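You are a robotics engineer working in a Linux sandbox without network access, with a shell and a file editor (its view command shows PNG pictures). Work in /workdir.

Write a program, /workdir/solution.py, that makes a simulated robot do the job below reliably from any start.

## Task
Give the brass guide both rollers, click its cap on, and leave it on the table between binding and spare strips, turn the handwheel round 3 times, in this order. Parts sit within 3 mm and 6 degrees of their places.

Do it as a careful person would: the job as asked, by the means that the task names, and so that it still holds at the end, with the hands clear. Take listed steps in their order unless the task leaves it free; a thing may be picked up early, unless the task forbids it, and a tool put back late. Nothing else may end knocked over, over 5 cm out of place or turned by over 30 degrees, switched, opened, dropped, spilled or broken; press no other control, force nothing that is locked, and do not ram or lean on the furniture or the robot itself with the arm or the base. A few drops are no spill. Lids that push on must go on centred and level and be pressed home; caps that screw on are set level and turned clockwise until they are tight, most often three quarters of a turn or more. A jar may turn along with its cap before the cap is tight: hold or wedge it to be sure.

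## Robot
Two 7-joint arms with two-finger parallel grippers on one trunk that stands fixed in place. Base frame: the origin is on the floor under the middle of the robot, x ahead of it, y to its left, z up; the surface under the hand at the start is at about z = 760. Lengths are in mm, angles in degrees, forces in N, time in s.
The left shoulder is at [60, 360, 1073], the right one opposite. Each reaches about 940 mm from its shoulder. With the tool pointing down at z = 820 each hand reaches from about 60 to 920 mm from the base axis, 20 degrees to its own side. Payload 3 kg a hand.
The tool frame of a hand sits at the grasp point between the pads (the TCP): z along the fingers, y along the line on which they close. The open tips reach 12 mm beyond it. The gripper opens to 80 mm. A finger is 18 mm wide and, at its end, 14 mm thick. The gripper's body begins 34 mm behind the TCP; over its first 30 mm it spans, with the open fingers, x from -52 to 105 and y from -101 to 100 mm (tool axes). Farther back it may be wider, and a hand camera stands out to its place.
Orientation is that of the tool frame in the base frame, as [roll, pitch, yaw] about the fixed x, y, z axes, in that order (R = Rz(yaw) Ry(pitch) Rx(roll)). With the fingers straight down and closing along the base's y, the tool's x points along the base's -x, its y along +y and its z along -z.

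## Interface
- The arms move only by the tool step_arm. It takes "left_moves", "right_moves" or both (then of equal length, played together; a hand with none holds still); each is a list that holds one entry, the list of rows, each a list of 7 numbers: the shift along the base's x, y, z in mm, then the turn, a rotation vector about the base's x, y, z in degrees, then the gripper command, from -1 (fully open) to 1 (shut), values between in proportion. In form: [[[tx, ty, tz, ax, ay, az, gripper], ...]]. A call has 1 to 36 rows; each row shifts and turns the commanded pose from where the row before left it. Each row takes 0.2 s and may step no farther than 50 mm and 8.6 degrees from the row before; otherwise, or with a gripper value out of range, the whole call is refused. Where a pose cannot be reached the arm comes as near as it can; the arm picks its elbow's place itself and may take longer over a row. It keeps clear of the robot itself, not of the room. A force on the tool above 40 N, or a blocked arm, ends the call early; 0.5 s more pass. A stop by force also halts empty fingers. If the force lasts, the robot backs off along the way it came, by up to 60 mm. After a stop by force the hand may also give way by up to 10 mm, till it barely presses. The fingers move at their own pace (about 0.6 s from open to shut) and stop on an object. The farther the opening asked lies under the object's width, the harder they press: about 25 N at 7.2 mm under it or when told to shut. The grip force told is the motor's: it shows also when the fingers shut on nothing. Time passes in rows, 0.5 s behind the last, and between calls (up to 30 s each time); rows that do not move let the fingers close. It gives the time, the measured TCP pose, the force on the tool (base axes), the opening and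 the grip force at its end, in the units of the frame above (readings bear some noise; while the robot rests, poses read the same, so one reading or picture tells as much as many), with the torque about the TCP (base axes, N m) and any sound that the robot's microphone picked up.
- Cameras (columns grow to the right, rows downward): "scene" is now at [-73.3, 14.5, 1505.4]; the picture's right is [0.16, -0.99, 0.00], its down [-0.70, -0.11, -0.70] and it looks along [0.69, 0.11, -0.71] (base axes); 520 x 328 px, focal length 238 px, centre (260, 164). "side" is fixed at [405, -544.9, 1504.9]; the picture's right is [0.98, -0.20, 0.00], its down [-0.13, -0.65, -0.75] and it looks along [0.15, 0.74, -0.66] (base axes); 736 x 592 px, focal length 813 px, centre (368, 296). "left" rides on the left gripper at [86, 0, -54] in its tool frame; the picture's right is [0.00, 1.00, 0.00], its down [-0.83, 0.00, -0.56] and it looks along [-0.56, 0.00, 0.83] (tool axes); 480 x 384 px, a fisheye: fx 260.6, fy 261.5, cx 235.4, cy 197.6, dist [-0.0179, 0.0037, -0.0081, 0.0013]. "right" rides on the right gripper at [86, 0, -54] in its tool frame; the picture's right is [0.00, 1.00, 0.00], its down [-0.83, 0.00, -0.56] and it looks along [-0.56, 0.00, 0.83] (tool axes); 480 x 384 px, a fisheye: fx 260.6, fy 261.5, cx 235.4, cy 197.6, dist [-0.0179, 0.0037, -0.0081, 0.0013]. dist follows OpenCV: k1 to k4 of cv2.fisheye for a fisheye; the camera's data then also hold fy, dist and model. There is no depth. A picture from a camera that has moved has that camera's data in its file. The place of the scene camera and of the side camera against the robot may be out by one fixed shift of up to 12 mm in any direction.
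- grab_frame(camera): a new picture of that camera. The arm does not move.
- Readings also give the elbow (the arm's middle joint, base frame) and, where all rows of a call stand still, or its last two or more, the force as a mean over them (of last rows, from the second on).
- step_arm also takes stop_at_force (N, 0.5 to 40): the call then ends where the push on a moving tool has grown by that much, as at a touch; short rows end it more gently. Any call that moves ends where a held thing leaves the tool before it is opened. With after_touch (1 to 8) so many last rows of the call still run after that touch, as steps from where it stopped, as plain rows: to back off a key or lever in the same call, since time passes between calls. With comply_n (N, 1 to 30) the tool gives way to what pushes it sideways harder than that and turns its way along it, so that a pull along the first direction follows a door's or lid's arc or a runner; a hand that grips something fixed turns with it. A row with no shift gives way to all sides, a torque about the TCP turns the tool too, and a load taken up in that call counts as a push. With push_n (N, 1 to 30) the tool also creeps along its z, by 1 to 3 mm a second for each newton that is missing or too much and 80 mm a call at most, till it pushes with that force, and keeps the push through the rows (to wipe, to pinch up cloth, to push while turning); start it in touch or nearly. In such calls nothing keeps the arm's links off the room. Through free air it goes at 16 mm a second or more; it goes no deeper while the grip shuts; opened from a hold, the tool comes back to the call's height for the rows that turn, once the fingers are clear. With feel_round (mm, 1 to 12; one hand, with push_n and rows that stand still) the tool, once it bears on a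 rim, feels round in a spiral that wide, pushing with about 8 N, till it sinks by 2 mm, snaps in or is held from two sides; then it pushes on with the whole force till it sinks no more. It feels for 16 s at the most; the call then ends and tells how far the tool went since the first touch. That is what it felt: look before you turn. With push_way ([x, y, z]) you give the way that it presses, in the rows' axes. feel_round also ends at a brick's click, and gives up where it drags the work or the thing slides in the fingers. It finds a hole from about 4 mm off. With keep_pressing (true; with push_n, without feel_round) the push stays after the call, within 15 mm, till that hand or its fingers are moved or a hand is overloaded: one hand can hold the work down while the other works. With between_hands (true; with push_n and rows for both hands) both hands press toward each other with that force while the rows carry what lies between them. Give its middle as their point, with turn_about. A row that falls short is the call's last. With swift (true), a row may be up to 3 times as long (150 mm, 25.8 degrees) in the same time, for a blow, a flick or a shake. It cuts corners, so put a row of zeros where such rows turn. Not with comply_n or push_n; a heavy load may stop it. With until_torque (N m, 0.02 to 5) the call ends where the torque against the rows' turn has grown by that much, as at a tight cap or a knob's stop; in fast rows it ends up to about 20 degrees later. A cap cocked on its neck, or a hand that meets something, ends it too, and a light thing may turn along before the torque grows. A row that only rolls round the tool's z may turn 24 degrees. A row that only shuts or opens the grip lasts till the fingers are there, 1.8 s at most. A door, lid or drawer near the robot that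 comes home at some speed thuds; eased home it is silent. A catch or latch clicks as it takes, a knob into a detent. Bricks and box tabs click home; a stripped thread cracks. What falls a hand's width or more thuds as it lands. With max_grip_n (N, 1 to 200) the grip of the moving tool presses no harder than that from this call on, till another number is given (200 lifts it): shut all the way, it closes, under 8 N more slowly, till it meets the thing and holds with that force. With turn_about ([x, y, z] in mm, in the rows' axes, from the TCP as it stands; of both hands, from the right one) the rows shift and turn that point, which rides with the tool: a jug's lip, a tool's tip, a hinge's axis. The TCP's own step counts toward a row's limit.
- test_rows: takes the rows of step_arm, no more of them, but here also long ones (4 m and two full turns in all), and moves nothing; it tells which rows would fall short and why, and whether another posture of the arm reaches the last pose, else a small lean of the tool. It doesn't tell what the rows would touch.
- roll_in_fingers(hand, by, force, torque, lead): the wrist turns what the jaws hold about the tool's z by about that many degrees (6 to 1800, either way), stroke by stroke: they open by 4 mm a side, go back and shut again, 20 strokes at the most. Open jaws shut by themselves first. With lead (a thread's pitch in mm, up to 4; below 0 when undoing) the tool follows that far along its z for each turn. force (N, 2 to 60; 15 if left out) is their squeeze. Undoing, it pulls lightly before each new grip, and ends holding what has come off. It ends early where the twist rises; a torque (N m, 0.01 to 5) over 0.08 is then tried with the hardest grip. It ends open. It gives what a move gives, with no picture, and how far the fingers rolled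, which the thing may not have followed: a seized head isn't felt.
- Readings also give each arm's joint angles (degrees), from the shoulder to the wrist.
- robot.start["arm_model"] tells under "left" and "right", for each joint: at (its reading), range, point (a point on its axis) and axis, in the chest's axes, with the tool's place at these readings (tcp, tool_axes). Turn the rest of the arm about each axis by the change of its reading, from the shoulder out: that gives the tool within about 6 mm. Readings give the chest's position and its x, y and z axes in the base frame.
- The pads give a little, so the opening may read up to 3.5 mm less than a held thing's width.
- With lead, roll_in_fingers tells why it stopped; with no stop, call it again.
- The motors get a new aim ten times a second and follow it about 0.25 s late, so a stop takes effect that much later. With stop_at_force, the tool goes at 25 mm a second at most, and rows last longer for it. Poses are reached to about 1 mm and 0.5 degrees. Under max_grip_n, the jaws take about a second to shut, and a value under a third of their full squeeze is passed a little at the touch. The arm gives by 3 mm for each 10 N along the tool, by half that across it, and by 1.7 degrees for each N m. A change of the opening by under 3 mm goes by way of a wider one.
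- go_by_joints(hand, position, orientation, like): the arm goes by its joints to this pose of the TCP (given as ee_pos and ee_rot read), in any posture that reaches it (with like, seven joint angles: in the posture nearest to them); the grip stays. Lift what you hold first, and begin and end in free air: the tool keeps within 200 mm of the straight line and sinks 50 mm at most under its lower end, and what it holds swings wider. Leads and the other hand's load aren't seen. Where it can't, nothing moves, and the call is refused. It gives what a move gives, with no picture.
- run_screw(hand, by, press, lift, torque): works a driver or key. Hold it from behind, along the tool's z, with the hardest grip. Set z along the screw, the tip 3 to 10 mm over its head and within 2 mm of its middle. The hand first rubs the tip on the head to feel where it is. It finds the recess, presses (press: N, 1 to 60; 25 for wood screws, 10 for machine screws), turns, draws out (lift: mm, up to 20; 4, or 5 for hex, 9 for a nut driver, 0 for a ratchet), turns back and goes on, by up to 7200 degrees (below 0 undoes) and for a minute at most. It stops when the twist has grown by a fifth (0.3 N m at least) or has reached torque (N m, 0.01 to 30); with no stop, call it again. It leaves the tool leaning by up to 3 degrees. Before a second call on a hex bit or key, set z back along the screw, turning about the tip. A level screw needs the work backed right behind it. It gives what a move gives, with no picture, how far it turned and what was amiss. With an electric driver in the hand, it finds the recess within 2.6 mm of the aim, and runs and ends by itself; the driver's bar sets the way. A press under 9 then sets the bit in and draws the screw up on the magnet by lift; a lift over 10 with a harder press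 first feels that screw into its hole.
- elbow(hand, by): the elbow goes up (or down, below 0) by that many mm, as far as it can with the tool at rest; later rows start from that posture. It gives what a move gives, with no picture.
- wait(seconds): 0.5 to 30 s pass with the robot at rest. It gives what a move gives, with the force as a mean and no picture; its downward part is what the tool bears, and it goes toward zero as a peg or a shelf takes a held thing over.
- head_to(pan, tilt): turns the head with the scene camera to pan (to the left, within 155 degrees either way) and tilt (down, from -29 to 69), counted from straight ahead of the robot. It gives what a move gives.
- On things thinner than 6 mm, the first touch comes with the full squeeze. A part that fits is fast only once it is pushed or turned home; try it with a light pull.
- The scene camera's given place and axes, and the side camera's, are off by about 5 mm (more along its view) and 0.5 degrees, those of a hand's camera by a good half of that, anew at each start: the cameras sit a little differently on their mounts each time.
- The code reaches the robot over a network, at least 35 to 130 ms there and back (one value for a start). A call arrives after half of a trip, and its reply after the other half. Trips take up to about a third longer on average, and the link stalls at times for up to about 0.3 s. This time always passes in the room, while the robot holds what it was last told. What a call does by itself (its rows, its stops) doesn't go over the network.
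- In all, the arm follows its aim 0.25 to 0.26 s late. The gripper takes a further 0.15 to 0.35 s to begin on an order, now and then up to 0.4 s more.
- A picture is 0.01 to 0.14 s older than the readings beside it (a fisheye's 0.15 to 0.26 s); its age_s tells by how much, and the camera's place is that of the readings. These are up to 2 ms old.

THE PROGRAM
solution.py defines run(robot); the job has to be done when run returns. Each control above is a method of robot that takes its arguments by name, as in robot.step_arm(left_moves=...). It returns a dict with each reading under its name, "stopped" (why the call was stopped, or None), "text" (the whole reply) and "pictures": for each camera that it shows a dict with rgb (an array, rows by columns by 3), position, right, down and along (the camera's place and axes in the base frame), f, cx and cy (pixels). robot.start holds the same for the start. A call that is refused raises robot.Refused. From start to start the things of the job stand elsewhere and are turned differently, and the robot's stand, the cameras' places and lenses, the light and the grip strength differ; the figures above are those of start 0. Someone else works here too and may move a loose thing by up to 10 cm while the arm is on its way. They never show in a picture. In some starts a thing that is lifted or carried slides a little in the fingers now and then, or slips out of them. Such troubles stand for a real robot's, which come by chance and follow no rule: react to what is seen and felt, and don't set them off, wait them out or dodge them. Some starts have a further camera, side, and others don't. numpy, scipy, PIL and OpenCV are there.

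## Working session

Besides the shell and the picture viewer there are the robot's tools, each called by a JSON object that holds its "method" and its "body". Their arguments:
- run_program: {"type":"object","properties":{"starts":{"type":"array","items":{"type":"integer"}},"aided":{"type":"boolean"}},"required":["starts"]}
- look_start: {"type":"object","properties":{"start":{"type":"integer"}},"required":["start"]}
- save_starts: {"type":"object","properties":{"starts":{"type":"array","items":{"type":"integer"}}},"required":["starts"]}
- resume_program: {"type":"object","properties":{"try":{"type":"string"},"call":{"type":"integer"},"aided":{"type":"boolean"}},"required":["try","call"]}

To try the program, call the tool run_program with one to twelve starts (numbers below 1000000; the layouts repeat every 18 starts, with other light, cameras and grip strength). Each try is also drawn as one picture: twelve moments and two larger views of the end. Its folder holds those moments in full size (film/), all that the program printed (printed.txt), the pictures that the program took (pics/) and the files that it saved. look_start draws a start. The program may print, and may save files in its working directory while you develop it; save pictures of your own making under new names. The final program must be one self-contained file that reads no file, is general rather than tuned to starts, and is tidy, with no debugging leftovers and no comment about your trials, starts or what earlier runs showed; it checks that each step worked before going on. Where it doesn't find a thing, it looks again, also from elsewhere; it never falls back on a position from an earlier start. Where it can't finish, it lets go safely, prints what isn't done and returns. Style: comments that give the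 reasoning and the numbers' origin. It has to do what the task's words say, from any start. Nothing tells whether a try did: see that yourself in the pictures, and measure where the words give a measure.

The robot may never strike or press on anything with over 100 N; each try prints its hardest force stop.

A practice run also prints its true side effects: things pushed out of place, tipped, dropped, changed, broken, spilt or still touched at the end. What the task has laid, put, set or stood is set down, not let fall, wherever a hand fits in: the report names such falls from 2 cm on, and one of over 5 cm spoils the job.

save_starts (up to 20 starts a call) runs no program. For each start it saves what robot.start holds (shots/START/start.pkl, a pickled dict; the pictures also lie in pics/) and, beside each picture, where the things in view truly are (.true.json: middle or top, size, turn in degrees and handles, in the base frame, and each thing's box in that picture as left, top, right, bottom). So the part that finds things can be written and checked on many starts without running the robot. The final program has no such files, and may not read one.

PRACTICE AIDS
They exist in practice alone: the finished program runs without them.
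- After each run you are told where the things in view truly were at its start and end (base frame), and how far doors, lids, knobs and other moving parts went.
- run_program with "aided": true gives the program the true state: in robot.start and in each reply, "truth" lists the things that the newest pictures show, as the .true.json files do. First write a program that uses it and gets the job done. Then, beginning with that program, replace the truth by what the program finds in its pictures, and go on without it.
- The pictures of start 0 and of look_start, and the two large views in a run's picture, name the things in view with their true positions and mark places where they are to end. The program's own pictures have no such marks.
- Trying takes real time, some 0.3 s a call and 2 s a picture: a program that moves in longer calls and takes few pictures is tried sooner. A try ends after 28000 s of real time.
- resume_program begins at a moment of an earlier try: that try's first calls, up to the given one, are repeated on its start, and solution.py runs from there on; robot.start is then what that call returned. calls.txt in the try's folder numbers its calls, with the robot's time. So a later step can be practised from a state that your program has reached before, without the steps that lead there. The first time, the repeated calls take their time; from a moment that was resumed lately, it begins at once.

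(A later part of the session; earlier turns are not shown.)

```bash
cd /workdir && cat src/c_view.py src/d_parts.py src/e_bench.py
```

```text
# ------------------------------------------------------------------------------------ pictures


class View:
    """A picture with its colour cast taken out, and the camera that took it."""

    def __init__(self, picture, mount=None):
        self.picture = picture
        rgb = np.asarray(picture["rgb"], np.float32)
        # The table and the robot are the brightest colourless things in any view.
        flat = rgb.reshape(-1, 3)[::7]
        top, low = flat.max(axis=1), flat.min(axis=1)
        pale = flat[(top - low < 0.25 * top) & (top < 250)]
        pale = pale[pale[:, 1] >= np.percentile(pale[:, 1], 60)] if len(pale) else flat + 1
        self.rgb = rgb / np.median(pale, axis=0).astype(np.float32)
        self.focal = np.array([picture["f"], picture.get("fy", picture["f"])])
        self.centre = np.array([picture["cx"], picture["cy"]])
        self.given = np.column_stack([picture["right"], picture["down"], picture["along"]])
        self.remount(mount)

    def remount(self, mount):
        """Correct the camera's given place by a shift and a turn in its own axes, if known.

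        doubt is how far off the height of a thing on the table may then seem.
        """
        self.doubt, mount = (3.0, np.zeros(6)) if mount is None else (0.2, mount)
        self.origin = np.array(self.picture["position"]) + self.given @ mount[:3]
        self.axes = self.given @ turn(mount[3:])

    def project(self, points):
        q = (points - self.origin) @ self.axes
        if self.picture.get("model") == "fisheye":
            r = np.hypot(q[..., 0], q[..., 1]) + 1e-9
            t = np.minimum(np.arctan2(r, q[..., 2]), 1.6)    # the lens sees nothing behind itself
            scale = t * (1 + sum(k * t ** (2 * i + 2) for i, k in enumerate(self.picture["dist"]))) / r
        else:
            scale = 1 / np.maximum(q[..., 2], 1e-3)
        return q[..., :2] * scale[..., None] * self.focal + self.centre

    def channel(self, weights):
        return self.rgb @ np.array(weights, np.float32)

    def colours(self, points):
        """Red, green and blue at points in space, NaN outside the picture."""
        px = self.project(points)
        return [map_coordinates(self.rgb[..., k], [px[..., 1], px[..., 0]], order=1, cval=np.nan)
                for k in range(3)]

    def edges(self, image, points, outward, tangent, reach, outermost=False):
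        """Where the image drops most steeply near each point of an outline, going outward.

        Gives the pixels, the outline's normals in the picture and the size of each drop. With
        outermost, the drop to the ground counts for more than that from a lit to a shaded face.
        """
        px = self.project(points)
        normal = unit(self.project(points + 0.1 * tangent) - px)[:, ::-1] * [1, -1]
        normal *= np.sign(dots(self.project(points + 0.1 * outward) - px, normal))[:, None]
        offsets = np.arange(-reach - 3, reach + 3.01, 0.25)          # 3 px more to smooth over
        line = px[:, None] + offsets[:, None] * normal[:, None]
        profile = map_coordinates(image, [line[..., 1], line[..., 0]], order=1, mode="nearest")
        slope = -gaussian_filter1d(profile, 3, axis=1, order=1)
        merit = np.where(slope >= maximum_filter1d(slope, 3, axis=1), slope, 0)
        if outermost:
            merit /= profile - profile.min(axis=1, keepdims=True) + 0.1
        row, best = np.arange(len(px)), merit[:, 12:-12].argmax(axis=1) + 12
        a, b, c = (slope[row, best + k] for k in (-1, 0, 1))
        offset = offsets[best] + 0.25 * np.clip((a - c) / (2 * (a - 2 * b + c) - 1e-9), -1, 1)
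        drop = profile[row, best - 10] - profile[row, best + 10]
        inside = np.all((px > 3) & (px < np.array(image.shape[::-1]) - 4), axis=1)
        return px + offset[:, None] * normal, normal, np.where(inside, drop, np.nan)


# ------------------------------------------------------------------------------- round parts

# A part is a cylinder with rounded rims, measured in close pictures. tint weighs red, green and
# blue so that the part stands out from anything white, grey or black.
Shape = namedtuple("Shape", "radius height rounding bore tint")
ROLLER = Shape(20.0, 10.6, 0.6, 4.3, (1, 0, -1))
DISC = Shape(20.0, 4.0, 0.8, 0.0, (0.5, 0.5, -1))
CAP = Shape(8.0, 16.0, 1.5, 0.0, (-1, 0, 1))
WHEEL = Shape(40.0, 25.0, 4.0, 0.0, (-1, 0, 0))
PIN_TOP, CAP_SEAT = 35.0, 26.5

Fit = namedtuple("Fit", "foot axis score")


def seat(level):
    """Height over the table of the disc's top with that many rollers on it."""
    return DISC.height + level * ROLLER.height


def rim_points(eye, shape, foot, axis, angles):
    """Outline of a part seen from above its top: far top rim, near bottom rim and both sides.

    Gives points, outward directions and tangents; with a bore, the bore's top rim comes last.
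    """
    toward = unit((eye - foot) - axis * ((eye - foot) @ axis))
    side = np.cross(axis, toward)
    core, low, high = shape.radius - shape.rounding, shape.rounding, shape.height - shape.rounding
    graze = np.arccos(min(1.0, core / ((eye - foot) @ toward)))
    around = np.r_[angles, [graze] * 3, [-graze] * 3][:, None]
    radial = np.cos(around) * toward + np.sin(around) * side
    rise = np.r_[np.where(abs(angles) < graze, low, high), np.linspace(low, high, 5)[[1, 2, 3] * 2]]
    points = foot + core * radial + rise[:, None] * axis
    tangent = np.cross(axis, radial)
    tangent[len(angles):] = axis
    outward = unit(np.cross(tangent, points - eye))
    outward *= np.sign(dots(outward, points - foot - axis * shape.height / 2))[:, None]
    points = points + shape.rounding * outward
    if shape.bore:
        radial = radial[:len(angles):2]
        points = np.r_[points, foot + shape.height * axis + shape.bore * radial]
        outward, tangent = np.r_[outward, -radial], np.r_[tangent, np.cross(axis, radial)]
    return points, outward, tangent


class Outline:
    """The edges of one part in one picture, and how far a pose of the part misses them."""

    ANGLES = np.radians(np.arange(-175, 180, 10.0))
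    OUTER = len(ANGLES) + 6

    def __init__(self, view, shape, foot, axis, reach, hidden=None):
        self.view, self.shape = view, shape
        points, outward, tangent = rim_points(view.origin, shape, foot, axis, self.ANGLES)
        n = self.OUTER
        found = [view.edges(view.channel(shape.tint), points[:n], outward[:n], tangent[:n], reach, True)]
        if shape.bore:
            found.append(view.edges(view.channel((1, 0, 0)), points[n:], outward[n:], tangent[n:],
                                    min(reach, 4)))
        self.pixels, self.normals, drop = (np.concatenate(column) for column in zip(*found))
        self.seen = np.isfinite(drop)
        if hidden is not None:
            self.seen &= ~hidden(view, points)
        # Grain alone makes drops of up to 0.02 of white.
        self.used = self.seen & (np.nan_to_num(drop) > 0.025)

    def misses(self, foot, axis, swell=0.0):
        """In pixels; swell is by how much blur makes the part look larger all round."""
        points = rim_points(self.view.origin, self.shape, foot, axis, self.ANGLES)[0]
        return (dots(self.view.project(points) - self.pixels, self.normals) + swell)[self.used]

    def score(self, foot, axis, swell=0.0):
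        """Share of the visible outline that has an edge within a pixel or 0.6 mm of it.

        Stacked rollers stand that much out of line, by the play of their bores.
        """
        if self.seen.mean() < 0.3:
            return 0.0
        near = max(1.0, 0.6 * self.view.focal[0] / np.linalg.norm(foot - self.view.origin))
        return np.sum(abs(self.misses(foot, axis, swell)) < near) / self.seen.sum()


def fit_part(view, shape, foot, axis=UP, slack=None, hidden=None, reaches=(10, 5, 2.5)):
    """Pose of a part near a guess. slack is how far it may be off: level, in height and in tilt.

    Without it, the part stands somewhere on the table.
    """
    def pose(x):
        tilted = turn([x[3], x[4], 0]) @ axis
        return foot + x[:3] + (axis - tilted) * shape.height / 2, tilted, x[5]

    # Blur swells an outline by half a pixel at most; left free, that would pass for nearness.
    level, height, tilt, swell = (*slack, 0.1) if slack else (100, view.doubt, 0, 0.5)
    spread = np.array([level, level, height, tilt, tilt, swell])
    free = np.eye(6)[spread > 0]
    x = np.zeros(len(free))
    for reach in reaches:
        outline = Outline(view, shape, *pose(x @ free)[:2], reach, hidden)
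        if outline.used.sum() < 12:
            return Fit(foot, axis, 0.0)
        x = least_squares(lambda x: np.r_[tamed(outline.misses(*pose(x @ free)), 0.25 * reach),
                                          x / spread[spread > 0]], x, method="lm", ftol=1e-3).x
    return Fit(*pose(x @ free)[:2], outline.score(*pose(x @ free)))


def behind(bodies):
    """A test for points that lie behind convex bodies, given by their corners, or within 2 px."""
    def hidden(view, points):
        hulls = [cv2.convexHull(view.project(body).astype(np.float32)) for body in bodies]
        return np.array([any(cv2.pointPolygonTest(hull, (float(x), float(y)), True) > -2 for hull in hulls)
                         for x, y in view.project(points)])
    return hidden


def calibrate(sightings):
    """The camera's error on its mount, from parts that lie still and are seen from several sides.

    sightings holds (view, shape, foot), from uncorrected views. None if they are too few.
    """
    feet, outlines = [], []
    for view, shape, foot in sightings:
        # Uncorrected views place a part within 12 mm; one that has been moved counts as another.
        k = next((k for k, other in enumerate(feet) if apart(other, foot) < 12), len(feet))
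        feet += [at_height(foot, 0)] * (k == len(feet))
        outlines.append((k, Outline(view, shape, *fit_part(view, shape, foot)[:2], 2.5)))
    # Stated errors: about 3 mm, more along the view, and 0.3 degrees. An edge is good to 0.3 px,
    # but the 50 edges of one outline err together, so the priors weigh as if each were good to 1.5.
    spread = np.r_[3, 3, 5, [0.3] * 3, 0.5, [100] * 2 * len(feet)] / 1.5

    def misses(x):
        for view in {outline.view for _, outline in outlines}:
            view.remount(x[:6])
        return [outline.misses(feet[k] + [*x[7 + 2 * k:9 + 2 * k], 0], UP, x[6]) for k, outline in outlines]

    x = np.zeros(len(spread))
    for scale in (2.0, 0.7):
        times_seen = np.bincount([k for k, _ in outlines])
        outlines = [(k, outline) for k, outline in outlines if times_seen[k] > 2]
        if sum(outline.shape is not CAP for _, outline in outlines) < 6:
            return None
        x = least_squares(lambda x: np.r_[tamed(np.concatenate(misses(x)), scale), x / spread], x,
                          method="lm", ftol=1e-4).x
        outlines = [pair for pair, miss in zip(outlines, misses(x)) if np.median(abs(miss)) < 1.5]
    return x[:6]


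# ------------------------------------------------------------------------------------ the bench

# The table's front edge and near end and the handwheel's axle in the bench frame, and the fixed
# things as boxes (u from, to, w from, to, h from, to, rounding), all measured in pictures.
FRONT_EDGE, NEAR_END, AXLE_HEIGHT = -206.5, -361.5, 202.0
WHEEL_BOX = (-14, 35, -42, 42, 160, 244, 0)
FIXED_BOXES = [
    (35, 150, -52, 52, 0, 308, 0),          # column with the control box on it
    (150, 440, -50, 50, 140, 330, 0),       # arm with the thread guides on it
    (355, 440, -50, 50, 0, 270, 0),         # head, needle and foot
    (355, 385, -75, -40, 135, 265, 0),      # tension knobs
    (40, 82, -73, -50, 98, 116, 0),         # reverse lever
    (82, 124, -83, -50, 104, 118, 0),       # its paddle
    (60, 112, -72, -50, 143, 193, 0),       # stitch length dial
    (15, 35, 20, 100, 0, 260, 0),           # cable
    (-330, -90, 190, 330, 0, 700, 0)]       # thread stand


class Bench:
    """The bench frame, what stands on the table, and ways for the hand that keep clear of it."""

    def __init__(self, origin, yaw):
        self.origin, self.yaw = origin, yaw
        self.axes = np.column_stack([heading(yaw), heading(yaw - 90), UP])
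        self.tall = FIXED_BOXES + [WHEEL_BOX]

    def point(self, u, w, h=0.0):
        return self.origin + np.stack(np.broadcast_arrays(u, w, h), axis=-1) @ self.axes.T

    def local(self, p):
        return (p - self.origin) @ self.axes

    def post(self, p, radius, top, bottom=0.0):
        """The box of an upright round thing."""
        u, w, _ = self.local(p)
        return u, u, w, w, bottom, top, radius

    def gaps(self, points, boxes):
        """Distance of each point from the nearest box."""
        q, boxes = self.local(points)[..., None, :], np.array(boxes, float)
        out = np.maximum(np.maximum(boxes[:, 0:6:2] - q, q - boxes[:, 1:6:2]), 0)
        level = np.maximum(np.hypot(out[..., 0], out[..., 1]) - boxes[:, 6], 0)
        return np.hypot(level, out[..., 2]).min(axis=-1)

    def in_sight(self, view, p):
        """Whether a point lies on the table, off the tall things and not behind one of them."""
        u, w, _ = self.local(p)
        ray = p + np.linspace(0, 1, 60)[:, None] * (view.origin - p)
        gaps = self.gaps(ray, self.tall)
        return u > NEAR_END + 8 and FRONT_EDGE + 8 < w < 150 and gaps[0] > 8 and gaps.min() > 0

    def room(self, p, rot, opening, low=(), load=0.0):
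        """For each pose, how far the arm's balls stay from the tall things, and how far from the
        table and the boxes low. A pose out of reach has none of the second kind.

        load is the radius of a held part, which may slide until it ends 10 mm under the fingertips.
        """
        centres, radii, reached = arm_shape(p, rot, opening)
        from_low = (centres[..., 2] - TABLE_Z - radii)[:, 6:].min(axis=1)
        if load:
            ring = (load - 6) * heading(np.arange(0, 360, 45)) - 12 * UP
            centres = np.concatenate([centres, p[:, None] + ring], axis=1)
            radii = np.c_[radii, np.full((len(p), len(ring)), 10)]
        if len(low):
            from_low = np.minimum(from_low, (self.gaps(centres, low) - radii).min(axis=1))
        return np.c_[(self.gaps(centres, self.tall) - radii).min(axis=1),
                     np.where(reached, from_low, np.minimum(from_low, -5))]


def route(start, goal, via, room, margin):
    """The shortest chain of straight legs over some of the stances via, or None.

    The legs keep a margin from the tall things. Where an end has less room, they gain 1 mm of it
    for each 10 mm from there. This is A* that checks a leg only when its turn comes; a degree
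    counts as a mm, and a leg as 30 more.
    """
    ends = np.array([start, goal])
    at_ends = room(ends) - 1

    def clear(stances):
        funnels = at_ends + 0.1 * np.linalg.norm(stances[:, None] - ends, axis=-1)[..., None]
        return np.all(room(stances) >= np.minimum(funnels.min(axis=1), [margin, 0]), axis=1)

    if at_ends[1].min() < -1:
        return None
    nodes = np.r_[ends, via[clear(via)]]
    lengths = np.linalg.norm(nodes[:, None] - nodes, axis=-1) + 30
    queue, came_from = [(0.0, 0.0, 0, 0)], {}
    for _ in range(2000):
        while queue and queue[0][2] in came_from:
            heapq.heappop(queue)
        if not queue:
            break
        _, gone, node, last = heapq.heappop(queue)
        if node and not clear(stances_between(nodes[last], nodes[node], 10)).all():
            continue
        came_from[node] = last
        if node == 1:
            chain = [1]
            while came_from[chain[0]]:
                chain.insert(0, came_from[chain[0]])
            return nodes[chain]
        for other, length in enumerate(gone + lengths[node]):
            # Counting what is left twice finds a way much sooner, and hardly a longer one.
            heapq.heappush(queue, (length + 2 * (other != 1) * lengths[other, 1], length, other, node))
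    return None


def find_bench(view):
    """The bench frame from the table's near corner, white against the floor; None if unseen."""
    cell = 3.0
    grid = np.stack(np.meshgrid(*[np.arange(-600, 600, cell)] * 2, [0]), axis=-1)[:, :, 0]
    grid = grid + at_height(view.origin, 0)
    # The median takes out printed lines; the logarithm makes an edge in shadow count as much.
    grey = np.log(view.colours(grid)[0] + 0.15).astype(np.float32)
    slope = np.stack(np.gradient(cv2.medianBlur(np.nan_to_num(grey), 5))[::-1], axis=-1)
    strong = (np.linalg.norm(slope, axis=-1) > 0.1) & (cv2.erode(np.isfinite(grey).astype(np.uint8),
                                                                np.ones((9, 9))) > 0)
    spots, slope = grid[strong][:, :2], slope[strong]

    def best_line(inward):
        """Votes for the straight edge that is bright on its inward side, and its offset."""
        facing = unit(slope) @ inward > 0.95
        votes, offsets = np.histogram(spots[facing] @ inward, np.arange(-2000, 2000, cell),
                                      weights=slope[facing] @ inward)
        k = gaussian_filter1d(votes, 1).argmax()
        return votes[k - 1:k + 2].sum(), offsets[k] + cell / 2

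    # Both edges of the corner face the robot, and the front edge runs off to the left.
    lines = [(yaw, best_line(heading(yaw)[:2]), best_line(heading(yaw - 90)[:2]))
             for yaw in np.arange(0, 90, 0.5)]
    yaw, (_, end), (_, front) = max(lines, key=lambda line: line[1][0] * line[2][0])
    origin = (end - NEAR_END) * heading(yaw) + (front - FRONT_EDGE) * heading(yaw - 90)
    return fit_bench(view, Bench(at_height(origin, 0), yaw))


def fit_bench(view, bench):
    """Fit a rough bench frame to the table's edges; None if they or the black wheel are not there."""
    along_front, along_end = np.arange(NEAR_END + 10, 250, 8), np.arange(FRONT_EDGE + 10, 30, 5)
    u = np.r_[along_front, [NEAR_END] * len(along_end)]
    w = np.r_[[FRONT_EDGE] * len(along_front), along_end]
    inward = np.where((w == FRONT_EDGE)[:, None], bench.axes[:, 1], bench.axes[:, 0])
    pixels, normals, drop = view.edges(view.channel((1, 0, 0)), bench.point(u, w), -inward,
                                       np.cross(UP, inward), 6)
    used = np.nan_to_num(drop) > 0.15

    def moved(x):
        return Bench(bench.origin + [x[0], x[1], 0], bench.yaw + x[2])

    def misses(x):
        return dots(view.project(moved(x).point(u, w)) - pixels, normals)[used]

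    if used[:len(along_front)].mean() < 0.4 or used[len(along_front):].mean() < 0.4:
        return None
    x = least_squares(misses, np.zeros(3), loss="cauchy", f_scale=0.5).x
    rim = moved(x).point(-2, np.linspace(-30, 30, 13), AXLE_HEIGHT + 25)
    dark = np.nan_to_num(view.colours(rim)[0], nan=1) < 0.45
    return moved(x) if np.mean(abs(misses(x)) < 1) > 0.7 and dark.mean() > 0.5 else None
```

```bash
cd /workdir && cat src/f_find.py; cat dev.py; cat runs/026_start136/log.txt | tail -60
```

```text
# ------------------------------------------------------------------------------ finding things

# A thing on the table. The guide's level counts what is on it: two rollers, then the cap.
Part = namedtuple("Part", "kind foot level score")

# The oil can's spout as (reach, height), and its body's radius and height.
SPOUT = np.array([(10, 148), (20, 162), (40, 177), (60, 183), (80, 183), (100, 183), (122, 183)])
CAN_RADIUS, CAN_HEIGHT = 40.0, 130.0


def shape_of(kind, level=0):
    """The cylinder whose outline is fitted; for the guide, its disc and the rollers on it."""
    if kind == "guide":
        return ROLLER._replace(bore=0.0, height=seat(min(level, 2))) if level else DISC
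    return ROLLER if kind == "roller" else CAP


def coloured(view, points, colour):
    """Which points look orange, brass or blue.

    With green counted from blue to red, the rollers lie at 0.38, brass at 0.73, red things at 0.
    """
    r, g, b = (np.nan_to_num(c, nan=1.0) for c in view.colours(points))
    if colour == "blue":
        return b - r > np.maximum(0.3 * b, 0.04)
    green = (g - b) / np.maximum(r - b, 1e-3)
    low, high = (0.18, 0.55) if colour == "orange" else (0.55, 1.1)
    return (r - b > np.maximum(0.35 * r, 0.06)) & (green > low) & (green < high)


def patches(view, bench, colour, h, least):
    """Middles of the patches of a colour that are at least that wide, drawn on the level h."""
    cell = 1.5
    u, w = np.meshgrid(np.arange(NEAR_END, 520, cell), np.arange(FRONT_EDGE, 260, cell))
    points = bench.point(u, w, h)
    mask = cv2.morphologyEx(coloured(view, points, colour).astype(np.uint8), cv2.MORPH_CLOSE,
                            np.ones((3, 3)))
    # Filling the outlines takes in bores, pins and glare; the deepest spots then part things
    # that touch each other in the picture.
    cv2.drawContours(mask, cv2.findContours(mask, cv2.RETR_EXTERNAL, cv2.CHAIN_APPROX_NONE)[0], -1, 1, -1)
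    depth = cell * cv2.distanceTransform(mask, cv2.DIST_L2, 5)
    found = []
    while depth.max() > least / 2 and len(found) < 8:
        spot = np.unravel_index(depth.argmax(), depth.shape)
        near = np.hypot(u - u[spot], w - w[spot]) < 1.6 * depth[spot]
        found.append((at_height(points[near & (depth > 0.8 * depth[spot])].mean(axis=0), 0), 2 * depth[spot]))
        depth[near] = 0
    return found


def has_pin(view, foot, level):
    """Whether something crosses the orange where the pin would stand."""
    pin = foot + np.linspace(seat(level) + 6, PIN_TOP - 2, 8)[:, None] * UP
    return coloured(view, pin, "orange").mean() < 0.3


def examine(view, part, held=()):
    """The part with its place refined from a picture, and how well it fits there.

    held lists the corners of fingers and load, where these may hide it.
    """
    level = part.level
    crown = part.foot + (CAP.radius + 1) * heading(np.arange(0, 360, 30)) + CAP_SEAT * UP
    cap = [np.r_[crown, crown + CAP.height * UP]] if level >= 2 else []
    fit = fit_part(view, shape_of(part.kind, level), part.foot, hidden=behind([*held, *cap]))
    if level >= 2:
        # Glare can pale the cap's top, so its side is looked at.
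        ring = 4 * heading(np.arange(0, 360, 30))
        side = fit.foot + ring + (CAP_SEAT + np.array([3, 6, 9]))[:, None, None] * UP
        level = 3 if not held and coloured(view, side, "blue").mean() > 0.4 else 2
    return Part(part.kind, at_height(fit.foot, 0), level, fit.score)


def fit_cap(view, foot, axis):
    """Fit the cap along an axis. It is as high as wide, so lying does not lower its middle."""
    middle = foot + CAP.radius * UP
    axis = axis if axis @ (view.origin - middle) > 0 else -axis
    return fit_part(view, CAP, middle - axis * CAP.height / 2, axis)


def find_cap_axis(views, foot):
    """The spot under the cap's middle and the way from its open end to its closed one.

    One slanting view cannot tell a standing cap from one that lies along the view, so the cap
    counts as upright unless two views agree on something else.
    """
    rows = [[fit_cap(view, foot, axis) for view in views] for axis in [UP, *heading(np.arange(0, 180, 10))]]
    fits = max(rows, key=lambda row: sum(fit.score for fit in row))
    if sum(fit.score > 0.7 for fit in fits) < 2:
        return foot, UP
    middle = np.median([fit.foot + fit.axis * CAP.height / 2 for fit in fits], axis=0)
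    view, fit = max(zip(views, fits), key=lambda pair: unit(pair[0].origin - middle) @ pair[1].axis)
    # The end seen most squarely is the open one if its middle is much darker than its rim.
    spokes = turn(np.arange(0, 360, 30)[:, None] * fit.axis) @ across(np.ones(3), fit.axis)
    inner, rim = (view.colours(fit.foot + CAP.height * fit.axis + r * spokes)[2] for r in (2.5, 5.5))
    return at_height(middle, 0), -fit.axis if inner.mean() < 0.75 * np.median(rim) else fit.axis


def find_parts(view, bench, held=()):
    """The rollers, the guide and the cap that stand on the table in a slanting view."""
    parts = []
    for colour, kind in (("orange", "roller"), ("brass", "guide"), ("blue", "cap")):
        shape = shape_of(kind)
        for middle, width in patches(view, bench, colour, 0.7 * shape.height, 0.9 * shape.radius):
            if width > 3.6 * shape.radius or not bench.in_sight(view, middle + shape.height * UP):
                continue
            if behind(held)(view, (middle + 0.7 * shape.height * UP)[None])[0]:
                continue
            part = examine(view, Part(kind, middle, 0, 0), held)
            if kind == "roller":
                stack = max((examine(view, Part("guide", middle, level, 0), held) for level in (1, 2)),
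                            key=lambda stack: stack.score)
                if stack.score > part.score - 0.1 and has_pin(view, stack.foot, min(stack.level, 2)):
                    part = stack
            if kind == "cap" and part.score <= 0.75:
                # After a fall it may lie on its side.
                score = max(fit_cap(view, middle, axis).score for axis in heading(np.arange(0, 180, 20)))
                part = Part(kind, middle, 0, score)
            parts.append(part)
    # A cap on the guide, or a sliver of the disc under a roller, is not a thing of its own.
    kept = []
    for part in sorted(parts, key=lambda part: (-part.level, -part.score)):
        rays = [unit(other.foot + (CAP_SEAT + 8) * UP - view.origin) for other in kept if other.level == 3]
        on_guide = any(np.linalg.norm(np.cross(ray, part.foot + 8 * UP - view.origin)) < 10 for ray in rays)
        if part.score > 0.75 and not on_guide and all(apart(part.foot, other.foot) > 24 for other in kept):
            kept.append(part)
    return kept


def find_can(view, bench):
    """Boxes round the oil can, whose spout reaches out to where the wrist works; None if unseen."""
    def brassy(points):
        """The thin spout blurs into what is behind it, so a yellow of 0.1 of white counts fully."""
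        r, g, b = view.colours(points)
        return np.nan_to_num(np.clip((np.minimum(r, g) - b) / 0.1, 0, 1)).mean(axis=-1)

    for middle, _ in patches(view, bench, "blue", 50, CAN_RADIUS):
        # The brass lid hides part of the body, so its middle is searched along with the spout.
        shifts = np.array(list(itertools.product(range(-32, 33, 4), range(-32, 33, 4), [0])))
        arcs = SPOUT[:, :1] * heading(np.arange(0, 360, 3))[:, None] + SPOUT[:, 1:] * UP
        lid = 105 * UP + 16 * heading(np.arange(0, 360, 45))
        feet = middle + shifts[:, None, None]
        score = brassy(feet + arcs) + brassy(feet + lid)
        if score.max() > 1.5:
            shift, arc = np.nonzero(score > score.max() - 0.03)
            foot, spout = middle + shifts[shift].mean(axis=0), arcs[arc[len(arc) // 2]]
            return ([bench.post(foot, CAN_RADIUS, CAN_HEIGHT)]
                    + [bench.post(foot + p, 12, p[2] + 5, p[2] - 12) for p in spout])
    return None


def find_gap(view, bench):
    """The spot on the table between the spare strips and the binding; None if they are unseen.

    Both are black. Coming from the column, the spare strips are the first wide black stretch in
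    front of the bed, and the binding, which sticks out farther, is the next black thing.
    """
    u = np.arange(100.0, 520.0)
    runs = []
    for w in (-100, -140):
        # The table is bare along a third of each line, and over four times as bright as the cloth.
        grey = view.colours(bench.point(u[:, None], w + np.arange(-4, 5, 2), 3))[1].mean(axis=1)
        black = grey < 0.4 * np.percentile(np.nan_to_num(grey), 80)
        ends = np.flatnonzero(np.diff(np.r_[0, black, 0])).reshape(-1, 2)
        runs.append([(u[a], u[b - 1]) for a, b in ends if b - a > 10])
    for (_, spare), (inner, _) in zip(runs[0], runs[0][1:]):
        for binding, _ in runs[1]:
            # The gap must take the guide with 10 mm to spare on each side. The spare strips end
            # short of the outer line, so the guide keeps by the binding, a radius off it.
            if abs(binding - inner) < 15 and binding - spare > 60:
                return bench.point(binding - min(38, (binding - spare) / 2), -135)
    return None


def find_wheel(views, bench):
    """The middle of the handwheel's rim; None unless two views agree on it."""
    axle = -bench.axes[:, 0]

    def best_fit(view):
        # The wheel's back does not show against the dark pulley. Its flutes make false fits
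        # 5 mm to the side, and glints blur up to half of the true outline.
        backs = bench.point(12, np.arange(-16, 17, 4), AXLE_HEIGHT)
        fits = [fit_part(view, WHEEL, back, axle, (5, 0, 0), lambda _, p: (p - backs[0]) @ axle < 9)
                for back in backs]
        return max(fits, key=lambda fit: fit.score)

    feet = [fit.foot for fit in map(best_fit, views) if fit.score > 0.45]
    for one, other in itertools.combinations(feet, 2):
        if apart(one, other) < 3:
            return (one + other + axle * WHEEL.height) / 2
    return None


def find_mark(views, centre, axle):
    """The angle of the wheel's white mark, from the top toward the operator; None beyond 45.

    The mark is an even bar, 5 degrees wide and 16 mm long, that is 0.9 of white brighter than
    the rim. Glints on the flutes fade along their length and shift from view to view, so the
    darkest spot across the rim in any of the views keeps the mark alone.
    """
    angles = np.arange(-51, 51.1, 0.5)
    rim = centre + WHEEL.radius * turn(angles[:, None] * axle) @ UP
    points = rim[:, None] + np.linspace(-5, 5, 7)[:, None] * axle
    light = np.nan_to_num([view.colours(points)[1] for view in views]).min(axis=(0, 2))
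    bar = gaussian_filter1d(light[12:-12] - np.maximum(light[:-24], light[24:]), 2)
    return angles[12 + bar.argmax()] if bar.max() > 0.3 else None




# ---- dev tail
import pickle,time,functools
SH=[]; LOG=open('log.txt','w')
def L(*a):
    LOG.write(' '.join(str(x) for x in a)+'\n'); LOG.flush()
np.set_printoptions(precision=2,suppress=True,linewidth=200)
def _wrap(cls,name,after):
    f=getattr(cls,name)
    @functools.wraps(f)
    def g(self,*a,**k):
        try: r=f(self,*a,**k)
        except Trouble as e:
            L('  !!',name,e); raise
        after(self,r,*a,**k); return r
    setattr(cls,name,g)
def _look(j,v):
    import sys
    who=[sys._getframe(k).f_code.co_name for k in range(2,6)]; who=[w for w in who if w not in('g','views_from')][0]
    SH.append(dict(tag=who,p=j.hand.position,rot=j.hand.rotation,pic=dict(v.picture,rgb=cv2.imencode('.png',np.asarray(v.picture['rgb']))[1]),mount=j.mount,load=j.load and tuple(j.load),width=j.hand.width,bench=j.bench and (j.bench.origin,j.bench.yaw,j.bench.tall),t=j.hand.reply['t']))
    LOG.write(f"[{len(SH)-1} t{j.hand.reply['t']:.0f}]")
_wrap(Job,'look',_look)
def P(p): return f'{p.kind}{p.level}{p.foot[:2]}s{p.score:.2f}'
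_wrap(Job,'survey',lambda j,r:L('survey',*map(P,j.parts)))
_wrap(Job,'sight',lambda j,r,p,*a:L('  sight',P(r),'moved',(r.foot-p.foot)[:2]))
_wrap(Job,'find_table',lambda j,r:L('table',j.bench.origin,j.bench.yaw,len(j.bench.tall)))
_wrap(Job,'calibrate_camera',lambda j,r:L('mount',j.mount,j.bench.origin,j.bench.yaw,np.array(j.bench.tall[-1])))
_wrap(Job,'find_place',lambda j,r:L('place',r.spots[0],j.bench.local(r.spots[0])))
_wrap(Job,'measure_wheel',lambda j,r:L('wheel',r,j.turned))
_fp=fit_part; LF=[None]
def fit_part(*a,**k):
    LF.append(_fp(*a,**k)); return LF[-1]
_ck=Job.check_load
def _cl(j,v):
    l=j.load
    try: return _ck(j,v)
    finally:
        b=max(f.score for f in LF[-4:]); f=next(f for f in LF[-4:] if f.score>b-0.15); R=j.hand.rotation; p=(f.foot-j.hand.position)@R
        L('  load',l.kind,'off',p-l.foot,'tilt',np.degrees(np.cross(l.axis,f.axis@R)),f's{f.score:.2f}','w',j.hand.width,'F',j.hand.force,'SLID' if j.load is not l else '')
Job.check_load=_cl
_wrap(Job,'travel',lambda j,r,g,*a:L(' travel',j.bench.local(g[:3]).round(),g[3:],np.round(j.hand.reply['left_joint angles'])))
def _el(h):
    a=(np.round(h.reply['left_joint angles']),h.reply['left_elbow'],h.position,h.reply['t']); _re(h)
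    if np.linalg.norm(np.array(h.reply['left_elbow'])-a[1])>5: L('  elbow',a[0],np.round(h.reply['left_joint angles']),np.array(h.reply['left_elbow'])-a[1],h.position-a[2],round(h.reply['t']-a[3],1),h.reply['stopped'],h.reply['text'][:0])
_re=Hand.raise_elbow; Hand.raise_elbow=_el
_wrap(Hand,'sink',lambda h,r,s,*a,**k:L('  sink',r,h.position-s[:3],'z',h.position[2],h.force))
_wrap(Hand,'shut',lambda h,r,f:L('  shut',h.width,h.force))
def _fo(h,r,*a,**k):
    x=[l for l in h.reply['text'].splitlines() if l.startswith(('heard','the left tool'))]
    if (r and 'as much as was asked' not in r) or x: L('  follow',(r or '')[:110],x,h.position,h.force,h.width)
_wrap(Hand,'follow',_fo)
_fm=find_mark
def find_mark(*a):
    r=_fm(*a); L('  mark',r); return r
_fca=find_cap_axis
def find_cap_axis(*a):
    r=_fca(*a); L('  capaxis',len(a[0]),r); return r
_cal=calibrate
def calibrate(s):
    t=time.process_time(); r=_cal(s); L('  calib',len(s),r,time.process_time()-t); return r
_run=run
def run(robot):
    try: _run(robot)
    finally: pickle.dump(SH,open('shots.pkl','wb'))
  shut 15.1 [-0.15  0.17 -0.12]
[24 t156]  load cap off [-0.76 -0.8   0.31] tilt [ 8.25  2.09 -0.01] s0.91 w 15.1 F [-0.17 -0.18 -0.05] 
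 travel [ -14. -147.   61.] [135.22   0.  ] [ 27.  24.   0. 128.  -0.  28. -18.]
[25 t162]  load cap off [-0.61 -1.04  0.61] tilt [ 1.18  2.56 -0.  ] s0.92 w 15.1 F [ 0.13 -0.13 -0.28] 
  sight guide2[546.25 111.61]s0.88 moved [-0.39  0.18]
[26 t164]  load cap off [-0.87  0.31  0.23] tilt [-3.29 -1.97  0.01] s0.96 w 15.1 F [ 0.16 -0.11 -0.26] 
  sight guide2[546.6  111.64]s0.97 moved [0.36 0.02]
  sink True [-0.33  0.3   3.1 ] z 801.9 [-0.6  0.3  0.3]
  sink True [-0.23  0.2   3.  ] z 801.8 [-0.8  0.1  1.5]
  follow stopped in row 2 (left hand): it sank and bears again, or is held from two sides; the commanded pose is now th ['the left tool went since the first touch: [-0.8, 0.5, -1.5]', 'heard: snap'] [545.3 112.4 799.7] [-0.83  0.87  8.34] 15.0
[27 t180]  sight guide3[546.01 111.34]s0.94 moved [-0.59 -0.3 ]
 travel [ 330. -190.  120.] [165.22 -12.  ] [  1.  35.  -4. 101.  10.  33. -25.]
[28 t186]place [820.34 370.66 760.  ] [ 363. -135.    0.]
 travel [ -14. -147.   65.] [195.22 -12.  ] [ 50.  24. -21. 134.  -1.  15.  48.]
[29 t197]  sight guide3[546.13 111.77]s0.94 moved [0.11 0.43]
  sink False [-0.53 -0.17  0.69] z 822.5 [-0.5  0.  -0.1]
[30 t198]  sight guide3[546.12 111.77]s0.91 moved [-0.01  0.  ]
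  sink False [-0.42 -0.87 -0.91] z 800.9 [-0.3  0.5  0.4]
  sink True [-0.52 -0.97  6.09] z 799.9 [-0.1  0.6 -0.1]
  shut 15.2 [-0.02  0.36  0.1 ]
[31 t209]  load guide off [-0.39 -0.72  0.47] tilt [-0.7  -1.45  0.14] s0.86 w 15.2 F [-0.38  0.04 -0.72] 
 travel [ -14. -161.   62.] [195.22 -12.  ] [ 50.  23. -21. 136.  -1.  14.  47.]
 travel [ 363. -161.   62.] [135.22 -12.  ] [-12.  49.  10.  85.   2.  39. -52.]
 travel [ 363. -135.   62.] [135.22 -12.  ] [-10.  53.  10.  79.   1.  41. -50.]
[32 t227]  load guide off [0.36 0.12 0.98] tilt [-0.86  3.1   0.2 ] s0.68 w 15.2 F [ 0.75  0.03 -0.79] 
  sink False [0.06 0.63 0.21] z 805.2 [ 0.7 -0.5 -0.4]
  sink True [-0.14 -0.77  5.11] z 802.1 [0.1 0.3 0.6]
[33 t237]  sight guide3[820.25 369.74]s1.00 moved [-0.1  -0.92]
 travel [-72.  10. 235.] [45.22 42.  ] [ 23.  33.  28.  92. -60.  75. -62.]
[34 t251]  elbow [ 23.  33.  28.  92. -60.  75. -62.] [ 33.  31.  16.  92. -54.  71. -64.] [-13.5 -19.4   8.5] [-0.1 -0.4  0.4] 1.5 None 
 travel [-72. -30. 235.] [45.22 42.  ] [ 31.  24.  16. 103. -54.  68. -61.]
[35 t254] travel [-60. -10. 260.] [45.22 40.  ] [ 30.  25.  16.  97. -51.  69. -66.]
[36 t258]  mark -6.0
wheel (array([658.52,  20.14, 962.  ]), np.float64(-6.0)) 0.0
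 travel [ -3.  -3. 272.] [45.22 65.  ] [ 36.  29.   9.  95. -73.  78. -58.]
  shut 74.1 [ 5.86 -4.71  1.1 ]
  shut 72.5 [ 9.53 -6.94  4.61]
  shut 67.2 [ 8.89 -6.22  7.23]
 travel [-72.  10. 235.] [45.22 42.  ] [ 38.  30.  10.  92. -51.  70. -65.]
[37 t329] travel [-72. -30. 235.] [45.22 42.  ] [ 36.  23.  10. 103. -52.  67. -62.]
[38 t332] travel [-60. -10. 260.] [45.22 40.  ] [ 35.  24.  10.  97. -49.  68. -67.]
[39 t336]  mark 12.0
wheel (array([661.05,  16.84, 962.  ]), np.float64(12.0)) 366.8364518767492
 travel [ -4.   1. 272.] [45.22 65.  ] [ 42.  30.   3.  94. -70.  77. -58.]
  shut 74.2 [-0.04  0.34  2.66]
  shut 75.1 [-0.48  0.37  2.77]
  shut 75.2 [-1.95  2.34 -0.06]
 travel [-72.  10. 235.] [45.22 42.  ] [ 40.  30.   6.  93. -49.  68. -66.]
[40 t408] travel [-72. -30. 235.] [45.22 42.  ] [ 40.  23.   6. 103. -50.  66. -63.]
[41 t410]  mark 1.0
wheel (array([660.6 ,  17.02, 962.  ]), np.float64(1.0)) 730.4127366130836
 travel [ -4.   1. 272.] [45.22 65.  ] [ 43.  30.   1.  94. -70.  76. -59.]
  shut 75.5 [-1.3   2.24  0.42]
  shut 75.2 [ 0.16 -0.15  0.3 ]
  shut 75.4 [-0.02  0.1   0.13]
 travel [-72.  10. 235.] [45.22 42.  ] [ 45.  30.   0.  93. -47.  67. -66.]
[42 t482] travel [-72. -30. 235.] [45.22 42.  ] [ 44.  23.   0. 103. -48.  65. -64.]
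[43 t484]  mark 2.5
wheel (array([660.83,  16.98, 962.  ]), np.float64(2.5)) 1090.6918494289812
 travel [ -60. -200.  300.] [135.22   0.  ] [ 33. -10.  -3. 132.  -1.  58. -14.]
```

```bash
cd /workdir && sed -n 1,330p src/g_job.py
```

```text
# -------------------------------------------------------------------------------------- the job

LEANS = (0, -12, -20, -25, 15, 30)      # of the hand, to get in beside the machine or to reach far
OVER_PIN = PIN_TOP + 6.0        # height of the fingertips that passes over every part
HOVER = PIN_TOP + 12.0          # height at which a load arrives over the pin, also if it has slid
CARRY = 20.0                    # loads pass just over the 16 mm bobbin tray, so a slip does no harm
LANE = FRONT_EDGE + 45          # w of the bare strip of table in front of the spare strips
GRIPPED = {"roller": ROLLER, "cap": CAP, "guide": CAP}      # the guide is carried by its cap
OPENING = {"roller": 54.0, "cap": 30.0, "guide": 26.0}      # 5 to 7 mm to spare on each side
GRIP = 25.0                     # the full squeeze: the pads must hold a cap against its click
TURNS = 3
WHEEL_LEAN = 65.0               # fingers 25 degrees off the axle keep the wrist off the oil can
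PINCH, CLEAR = 25.0, 55.0       # the TCP's distance from the axle: on the wheel, and 6 mm off its rim
LAG = 3.0                       # degrees that a stroke loses to the give of arm and pads
SETBACKS = 15                   # slips and moved parts come by chance, but not that often
STEPS = ("both rollers on the guide", "its cap clicked on",
         "the guide left between binding and spare strips", "three turns of the handwheel")

# What is in the hand: its kind, its foot and axis in tool axes, and the spot, yaw and lean that
# it was taken with.
Load = namedtuple("Load", "kind foot axis source")
# Where a load is to go: spots that will do, heights of the fingertips there, and the part there.
Goal = namedtuple("Goal", "spots tips part")


class Job:
    """The steps of the task, and what has been found out about the table so far.

    parts are the loose things on the table, felt the boxes round what the fingers have met there,
    cut_off the stances to which no way was found, and sightings what the camera's error on its
    mount is worked out from.
    """

    def __init__(self, robot):
        self.robot = robot
        self.hand = Hand(robot)
        self.mount = self.bench = self.overview = self.place = self.load = None
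        self.parts, self.felt, self.cut_off, self.sightings = [], [], [], []
        self.calibrations = 0
        self.cap_in_doubt = False
        self.turned = 0.0
        self.steps_done = 0

    # Moving about.

    def boxes(self, but=None):
        """The low things on the table that the hand must keep off, but for one part."""
        boxes = list(self.felt)
        for part in self.parts:
            if part is not but:
                shape = shape_of(part.kind, part.level)
                boxes.append(self.bench.post(part.foot, shape.radius, shape.height))
                if part.kind == "guide":
                    top = CAP_SEAT + CAP.height if part.level == 3 else PIN_TOP
                    boxes.append(self.bench.post(part.foot, CAP.radius, top))
        return boxes

    def travel(self, goal, but=None):
        """Go to a stance round whatever is in the way; a load stays low and over the table."""
        start, front = self.hand.stance, self.bench.yaw + 90
        if self.load:
            rows, heights = (-170, -110, -50), {round(s[2] - TABLE_Z) for s in (start, goal)}
        else:
            rows, heights = (-250, -160, -60), (OVER_PIN + 20, 170, 300)
        via = np.array([stance_at(self.bench.point(u, w, h), front + yaw, lean)
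                        for u in (-210, -150, -90, -30, 50, 150, 250, 340) for w in rows for h in heights
                        for yaw in range(-135, 136, 45) for lean in {round(start[4]), round(goal[4]), 0}])
        boxes, load = self.boxes(but), shape_of(self.load.kind).radius if self.load else 0

        def room(stances):
            return self.bench.room(*poses_of(stances), self.hand.width, boxes, load)

        # A wide berth is tried first, then one that just covers the errors of the boxes.
        for margin in (25, 8):
            legs = route(start, goal, via, room, margin)
            if legs is not None:
                break
        else:
            self.cut_off.append(goal)
            raise NoWay("there is no clear way for the arm")
        self.hand.raise_elbow()
        for leg in legs:
            self.hand.go(leg, 15.0 if self.load else 30.0)

    def best_stance(self, foot, tips, lean, opening, but, yaws=np.arange(0, 360, 15)):
        """The roomiest stance over a spot with that lean, and its cost; the cost is infinite if
        none is clear at all the heights tips of the fingertips. It stands at the first of them.

        yaws are those to choose from, in the bench frame.
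        """
        stances = np.array([[stance_at(at_height(foot, h + tips_below_tcp(lean)), self.bench.yaw + yaw, lean)
                             for yaw in yaws] for h in tips])
        room = np.min([self.bench.room(*poses_of(s), opening, self.boxes(but)) for s in stances], axis=0)
        # An upright hand with the camera to the front is the plainest; room counts up to a limit.
        cost = 0.04 * abs(wrapped(yaws - 90)) + 0.3 * abs(lean) - np.minimum(room, [15, 10]).sum(axis=1)
        cost[room.min(axis=1) < 1] = np.inf
        for stance in self.cut_off:
            cost[np.all(abs(stances[0] - stance) < [10, 10, 15, 8, 3], axis=1)] = np.inf
        return stances[0, cost.argmin()], cost.min()

    # Looking.

    def look(self):
        return View(self.robot.grab_frame(camera="left")["pictures"]["left"], self.mount)

    def views_from(self, stances):
        """Pictures from those stances, in the bench frame, that the arm can get to."""
        for u, w, h, yaw, lean in stances:
            try:
                self.travel(stance_at(self.bench.point(u, w, h), self.bench.yaw + yaw, lean))
            except NoWay:
                continue
            yield self.look()

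    def park_right_arm(self):
        """Beside its own shoulder the right hand neither blocks the left arm nor hides the table."""
        way = SHOULDER * [1, -1, 1] + [270, -40, 130] - self.robot.start["right_ee_pos"]
        rows = int(np.linalg.norm(way) // 35) + 1
        self.hand.take(self.robot.step_arm(right_moves=[[[*(way / rows).tolist(), 0, 0, 0, -1]] * rows]))

    def find_table(self):
        """Look down from 420 mm over the table, which is above all that stands on it."""
        for x, y in ((580, -10), (500, -70), (540, 60), (600, 130), (480, 150)):
            self.hand.go(stance_at(at_height((x, y), 420), 135, 15), 35.0)
            rough = find_bench(self.look())
            if rough:
                break
        else:
            raise Trouble("the sewing machine's table is not to be seen")
        # From over the table, its front face cannot be taken for its top, and the fingers hide
        # neither the wheel nor the oil can.
        for u, w in ((-140, -90), (-90, -75), (-190, -60), (-40, -60)):
            self.hand.go(stance_at(rough.point(u, w, 420), rough.yaw + 90, 5), 35.0)
            view = self.look()
            bench = find_bench(view)
            if bench:
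                self.bench, self.overview = bench, view
                can = find_can(view, bench)
                if can:
                    bench.tall += can
                    return
        if self.bench is None:
            raise Trouble("the edges of the table are not to be seen")

    @property
    def guide(self):
        return next((part for part in self.parts if part.kind == "guide"), None)

    def loose(self, kind):
        return [part for part in self.parts if part.kind == kind]

    def all_found(self):
        guide = self.guide
        return (len(self.loose("guide")) == 1 and len(self.loose("roller")) == 2 - min(guide.level, 2)
                and len(self.loose("cap")) == (guide.level < 3))

    def parts_in(self, view):
        seen = find_parts(view, self.bench)
        if self.mount is None:
            self.sightings += [(view, shape_of(part.kind, part.level), part.foot) for part in seen]
        return seen

    def survey(self):
        """Look over the table from its front until every part is accounted for."""
        self.parts = []
        spots = ((-60, -200, 90), (100, -200, 90), (-190, -200, 90), (300, -200, 110),
                 (-130, -130, 140), (-130, -130, 50), (30, -230, 60), (-20, -230, 130))
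        for view in self.views_from((u, w, 170, yaw, -12) for u, w, yaw in spots):
            seen = self.parts_in(view)
            # There is one guide and one cap, so a newer sighting of them overrules an older one.
            kinds = {part.kind for part in seen} - {"roller"}
            self.parts = seen + [old for old in self.parts if old.kind not in kinds
                                 and all(apart(old.foot, new.foot) > 24 for new in seen)]
            if self.all_found():
                return
        raise Trouble("not all parts of the guide are to be seen")

    def calibrate_camera(self):
        """Look at the parts from several sides and heights, and take the camera's error from that."""
        self.calibrations += 1
        roller = min(self.loose("roller") or self.parts,
                     key=lambda part: apart(part.foot, self.bench.point(-110, -160)))
        u, w, _ = self.bench.local(roller.foot)
        for view in self.views_from([(u, w, 62, yaw, 0) for yaw in (30, 90, 150, 195)]
                                    + [(u, w, 70, 90, 30), (u, w, 150, 90, 0)]):
            self.parts_in(view)
        self.mount = calibrate(self.sightings)
        self.overview.remount(self.mount)
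        bench = fit_bench(self.overview, self.bench)
        if bench:
            bench.tall += find_can(self.overview, bench) or self.bench.tall[len(bench.tall):]
            self.bench = bench

    def find_place(self):
        """Where the guide is to stand, seen from in front of the needle."""
        for view in self.views_from([(330, -190, 120, 120, -12), (300, -200, 170, 100, -12),
                                     (360, -220, 150, 140, -12)]):
            place = find_gap(view, self.bench)
            if place is not None:
                # At the end of the arm's reach, a spot up to 24 mm nearer is still well in the gap.
                nearer = -unit(self.bench.axes[:, 0] + 1.5 * self.bench.axes[:, 1])
                return Goal([place + by * nearer for by in (0, 8, 16, 24)], (seat(2), seat(2) + 30), None)
        raise Trouble("the binding and the spare strips are not to be seen")

    def sight(self, part, view, held=()):
        """Find a part again in a close picture, also if someone has moved it, and note its place."""
        seen = examine(view, part, held)
        if seen.score < 0.75:
            others = [other for other in self.parts if other is not part]
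            found = [new for new in find_parts(view, self.bench, held)
                     if new.kind == part.kind and all(apart(new.foot, old.foot) > 15 for old in others)]
            if not found:
                raise Trouble(f"the {part.kind} is not where it was")
            seen = min(found, key=lambda new: apart(new.foot, part.foot))
        self.parts = [seen if other is part else other for other in self.parts]
        return seen

    # Handling.

    def load_pose(self):
        return self.hand.position + self.hand.rotation @ self.load.foot, self.hand.rotation @ self.load.axis

    def load_height(self):
        return self.load_pose()[0][2] - TABLE_Z

    def check_load(self, view):
        """Measure how the load sits in the fingers, and follow it if it has slid down a little.

        Gives the corners of fingers and load, which hide what is behind them in that view.
        """
        hand, kind = self.hand, self.load.kind
        shape, (foot, axis) = shape_of(kind, 2), self.load_pose()
        # A fit pulls in from 3 mm off. One that starts lower must be clearly better to count.
        fits = [fit_part(view, shape, foot - down * UP, axis, (1, 5, 5), behind(hand.fingers()))
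                for down in (0, 3, 6, 9)]
        best = max(fit.score for fit in fits)
        fit = next(fit for fit in fits if fit.score > best - 0.15)
        # It is good to 1 mm and 2 degrees for a roller, and to 2 mm and 10 degrees for the others.
        tilt = np.degrees(np.arccos(min(1.0, fit.axis[2])))
        if hand.width < 8 or fit.score < 0.45 or tilt > (5 if kind == "roller" else 16):
            raise Trouble(f"the {kind} does not sit well in the fingers")
        slid = (fit.foot - foot) @ hand.rotation * [1, 0, 1]
        if np.linalg.norm(slid) > (1.2 if kind == "roller" else 2.4):
            self.load = self.load._replace(foot=self.load.foot + slid)
        return [*hand.fingers(), rim_points(view.origin, shape, fit.foot, fit.axis, Outline.ANGLES)[0]]

    def click_cap(self):
        """Press the gripped cap down until its click has been heard; that takes about 10 N."""
        for force in (20, 30):
            if "snap" not in self.hand.heard:
                self.hand.press(force)

    def stance_at_goal(self, goal, kind, lean):
        """The best stance at any of a goal's spots, its cost and that spot; later spots cost more."""
        options = []
        for k, spot in enumerate(goal.spots):
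            stance, cost = self.best_stance(spot, goal.tips, lean, OPENING[kind], goal.part)
            options.append((stance, cost + 15 * k, spot))
        return min(options, key=lambda option: option[1])

    def reach_over(self, part, goal, floor):
        """Bring the open fingers to 7 mm over a part, with a lean that will also do at the goal.

        The part is sighted on arrival and again from there, as someone may move it meanwhile.
        """
        opening, hover = OPENING[part.kind], max(OVER_PIN, floor + CAP.height + 10)
        self.hand.open_to(opening)
        for _ in range(5):
            plans = [(self.best_stance(part.foot, (hover, floor + 1), lean, opening, part),
                      self.stance_at_goal(goal, part.kind, lean)[1]) for lean in LEANS]
            (stance, cost), later = min(plans, key=lambda plan: plan[0][1] + plan[1])
            if not np.isfinite(cost + later):
                raise Trouble(f"the hand has no room at the {part.kind}")
            self.travel(stance, part)
            part = self.sight(part, self.look())
            if apart(part.foot, stance) > 10:
                continue
            down = hover - floor - GRIPPED[part.kind].height - 7
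            self.hand.sink(np.r_[part.foot[:2], stance[2] - down, stance[3:]], step=4.0)
            closer = self.sight(part, self.look())
            if apart(closer.foot, part.foot) < 3:
                return closer, stance[3], stance[4]
            part = closer
            self.hand.rise(down)
        raise Trouble(f"the {part.kind} keeps moving")

    def lift(self, part, yaw, lean, floor=0.0):
        """Grip a part from above and lift it. The fingertips feel for what the piece stands on."""
        hand, kind = self.hand, part.kind
        stance = np.r_[at_height(part.foot, floor + tips_below_tcp(lean)), yaw, lean]
        hand.land(stance)
        # The errors of servo and table come to 3.5 mm. The cap is high enough to be gripped over
        # something as flat as the chalk.
        short = hand.position[2] - stance[2]
        if short > (8 if kind == "cap" else 3.5):
            side = hand.rotation[:, 1] * (OPENING[kind] / 2 + 7)
            self.felt += [self.bench.post(part.foot + way * side, 3, floor + short) for way in (1, -1)]
            raise Trouble(f"something lies under the fingers beside the {kind}")
        # Just off the floor, the tips do not rub as they shut.
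        stance[2] = hand.position[2] + (1.0 if kind == "roller" else 2.0)
        hand.go(stance)
        hand.shut(GRIP)
        # The pads give by up to 3.5 mm.
        if not -4 < hand.width - 2 * GRIPPED[kind].radius < 1.5:
            raise Trouble(f"the fingers missed the {kind}")
        if kind == "guide":
            self.click_cap()
        # Shutting centres the part between the pads.
        foot = (part.foot - hand.position) @ hand.rotation * [1, 0, 1]
        self.load = Load(kind, foot, UP @ hand.rotation, np.r_[part.foot, yaw, lean])
        self.parts = [other for other in self.parts if other is not part]
        hand.rise(CARRY)

    def pick(self, part, goal):
        floor = seat(2) if part.kind == "guide" else 0.0
        self.lift(*self.reach_over(part, goal, floor), floor)
        self.check_load(self.look())

    def stance_for_load(self, stance, foot):
        """The stance with that yaw and lean that has the load's foot at a point."""
        return np.r_[foot - attitude(*stance[3:]) @ self.load.foot, stance[3:]]

    def let_go(self):
        self.hand.open_to(OPENING[self.load.kind])
        self.load = None
        self.hand.rise(CAP.height + 12)

    def put_on_pin(self):
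        """Thread the held roller or cap on the guide's pin and press it home."""
        kind, guide = self.load.kind, self.guide
```

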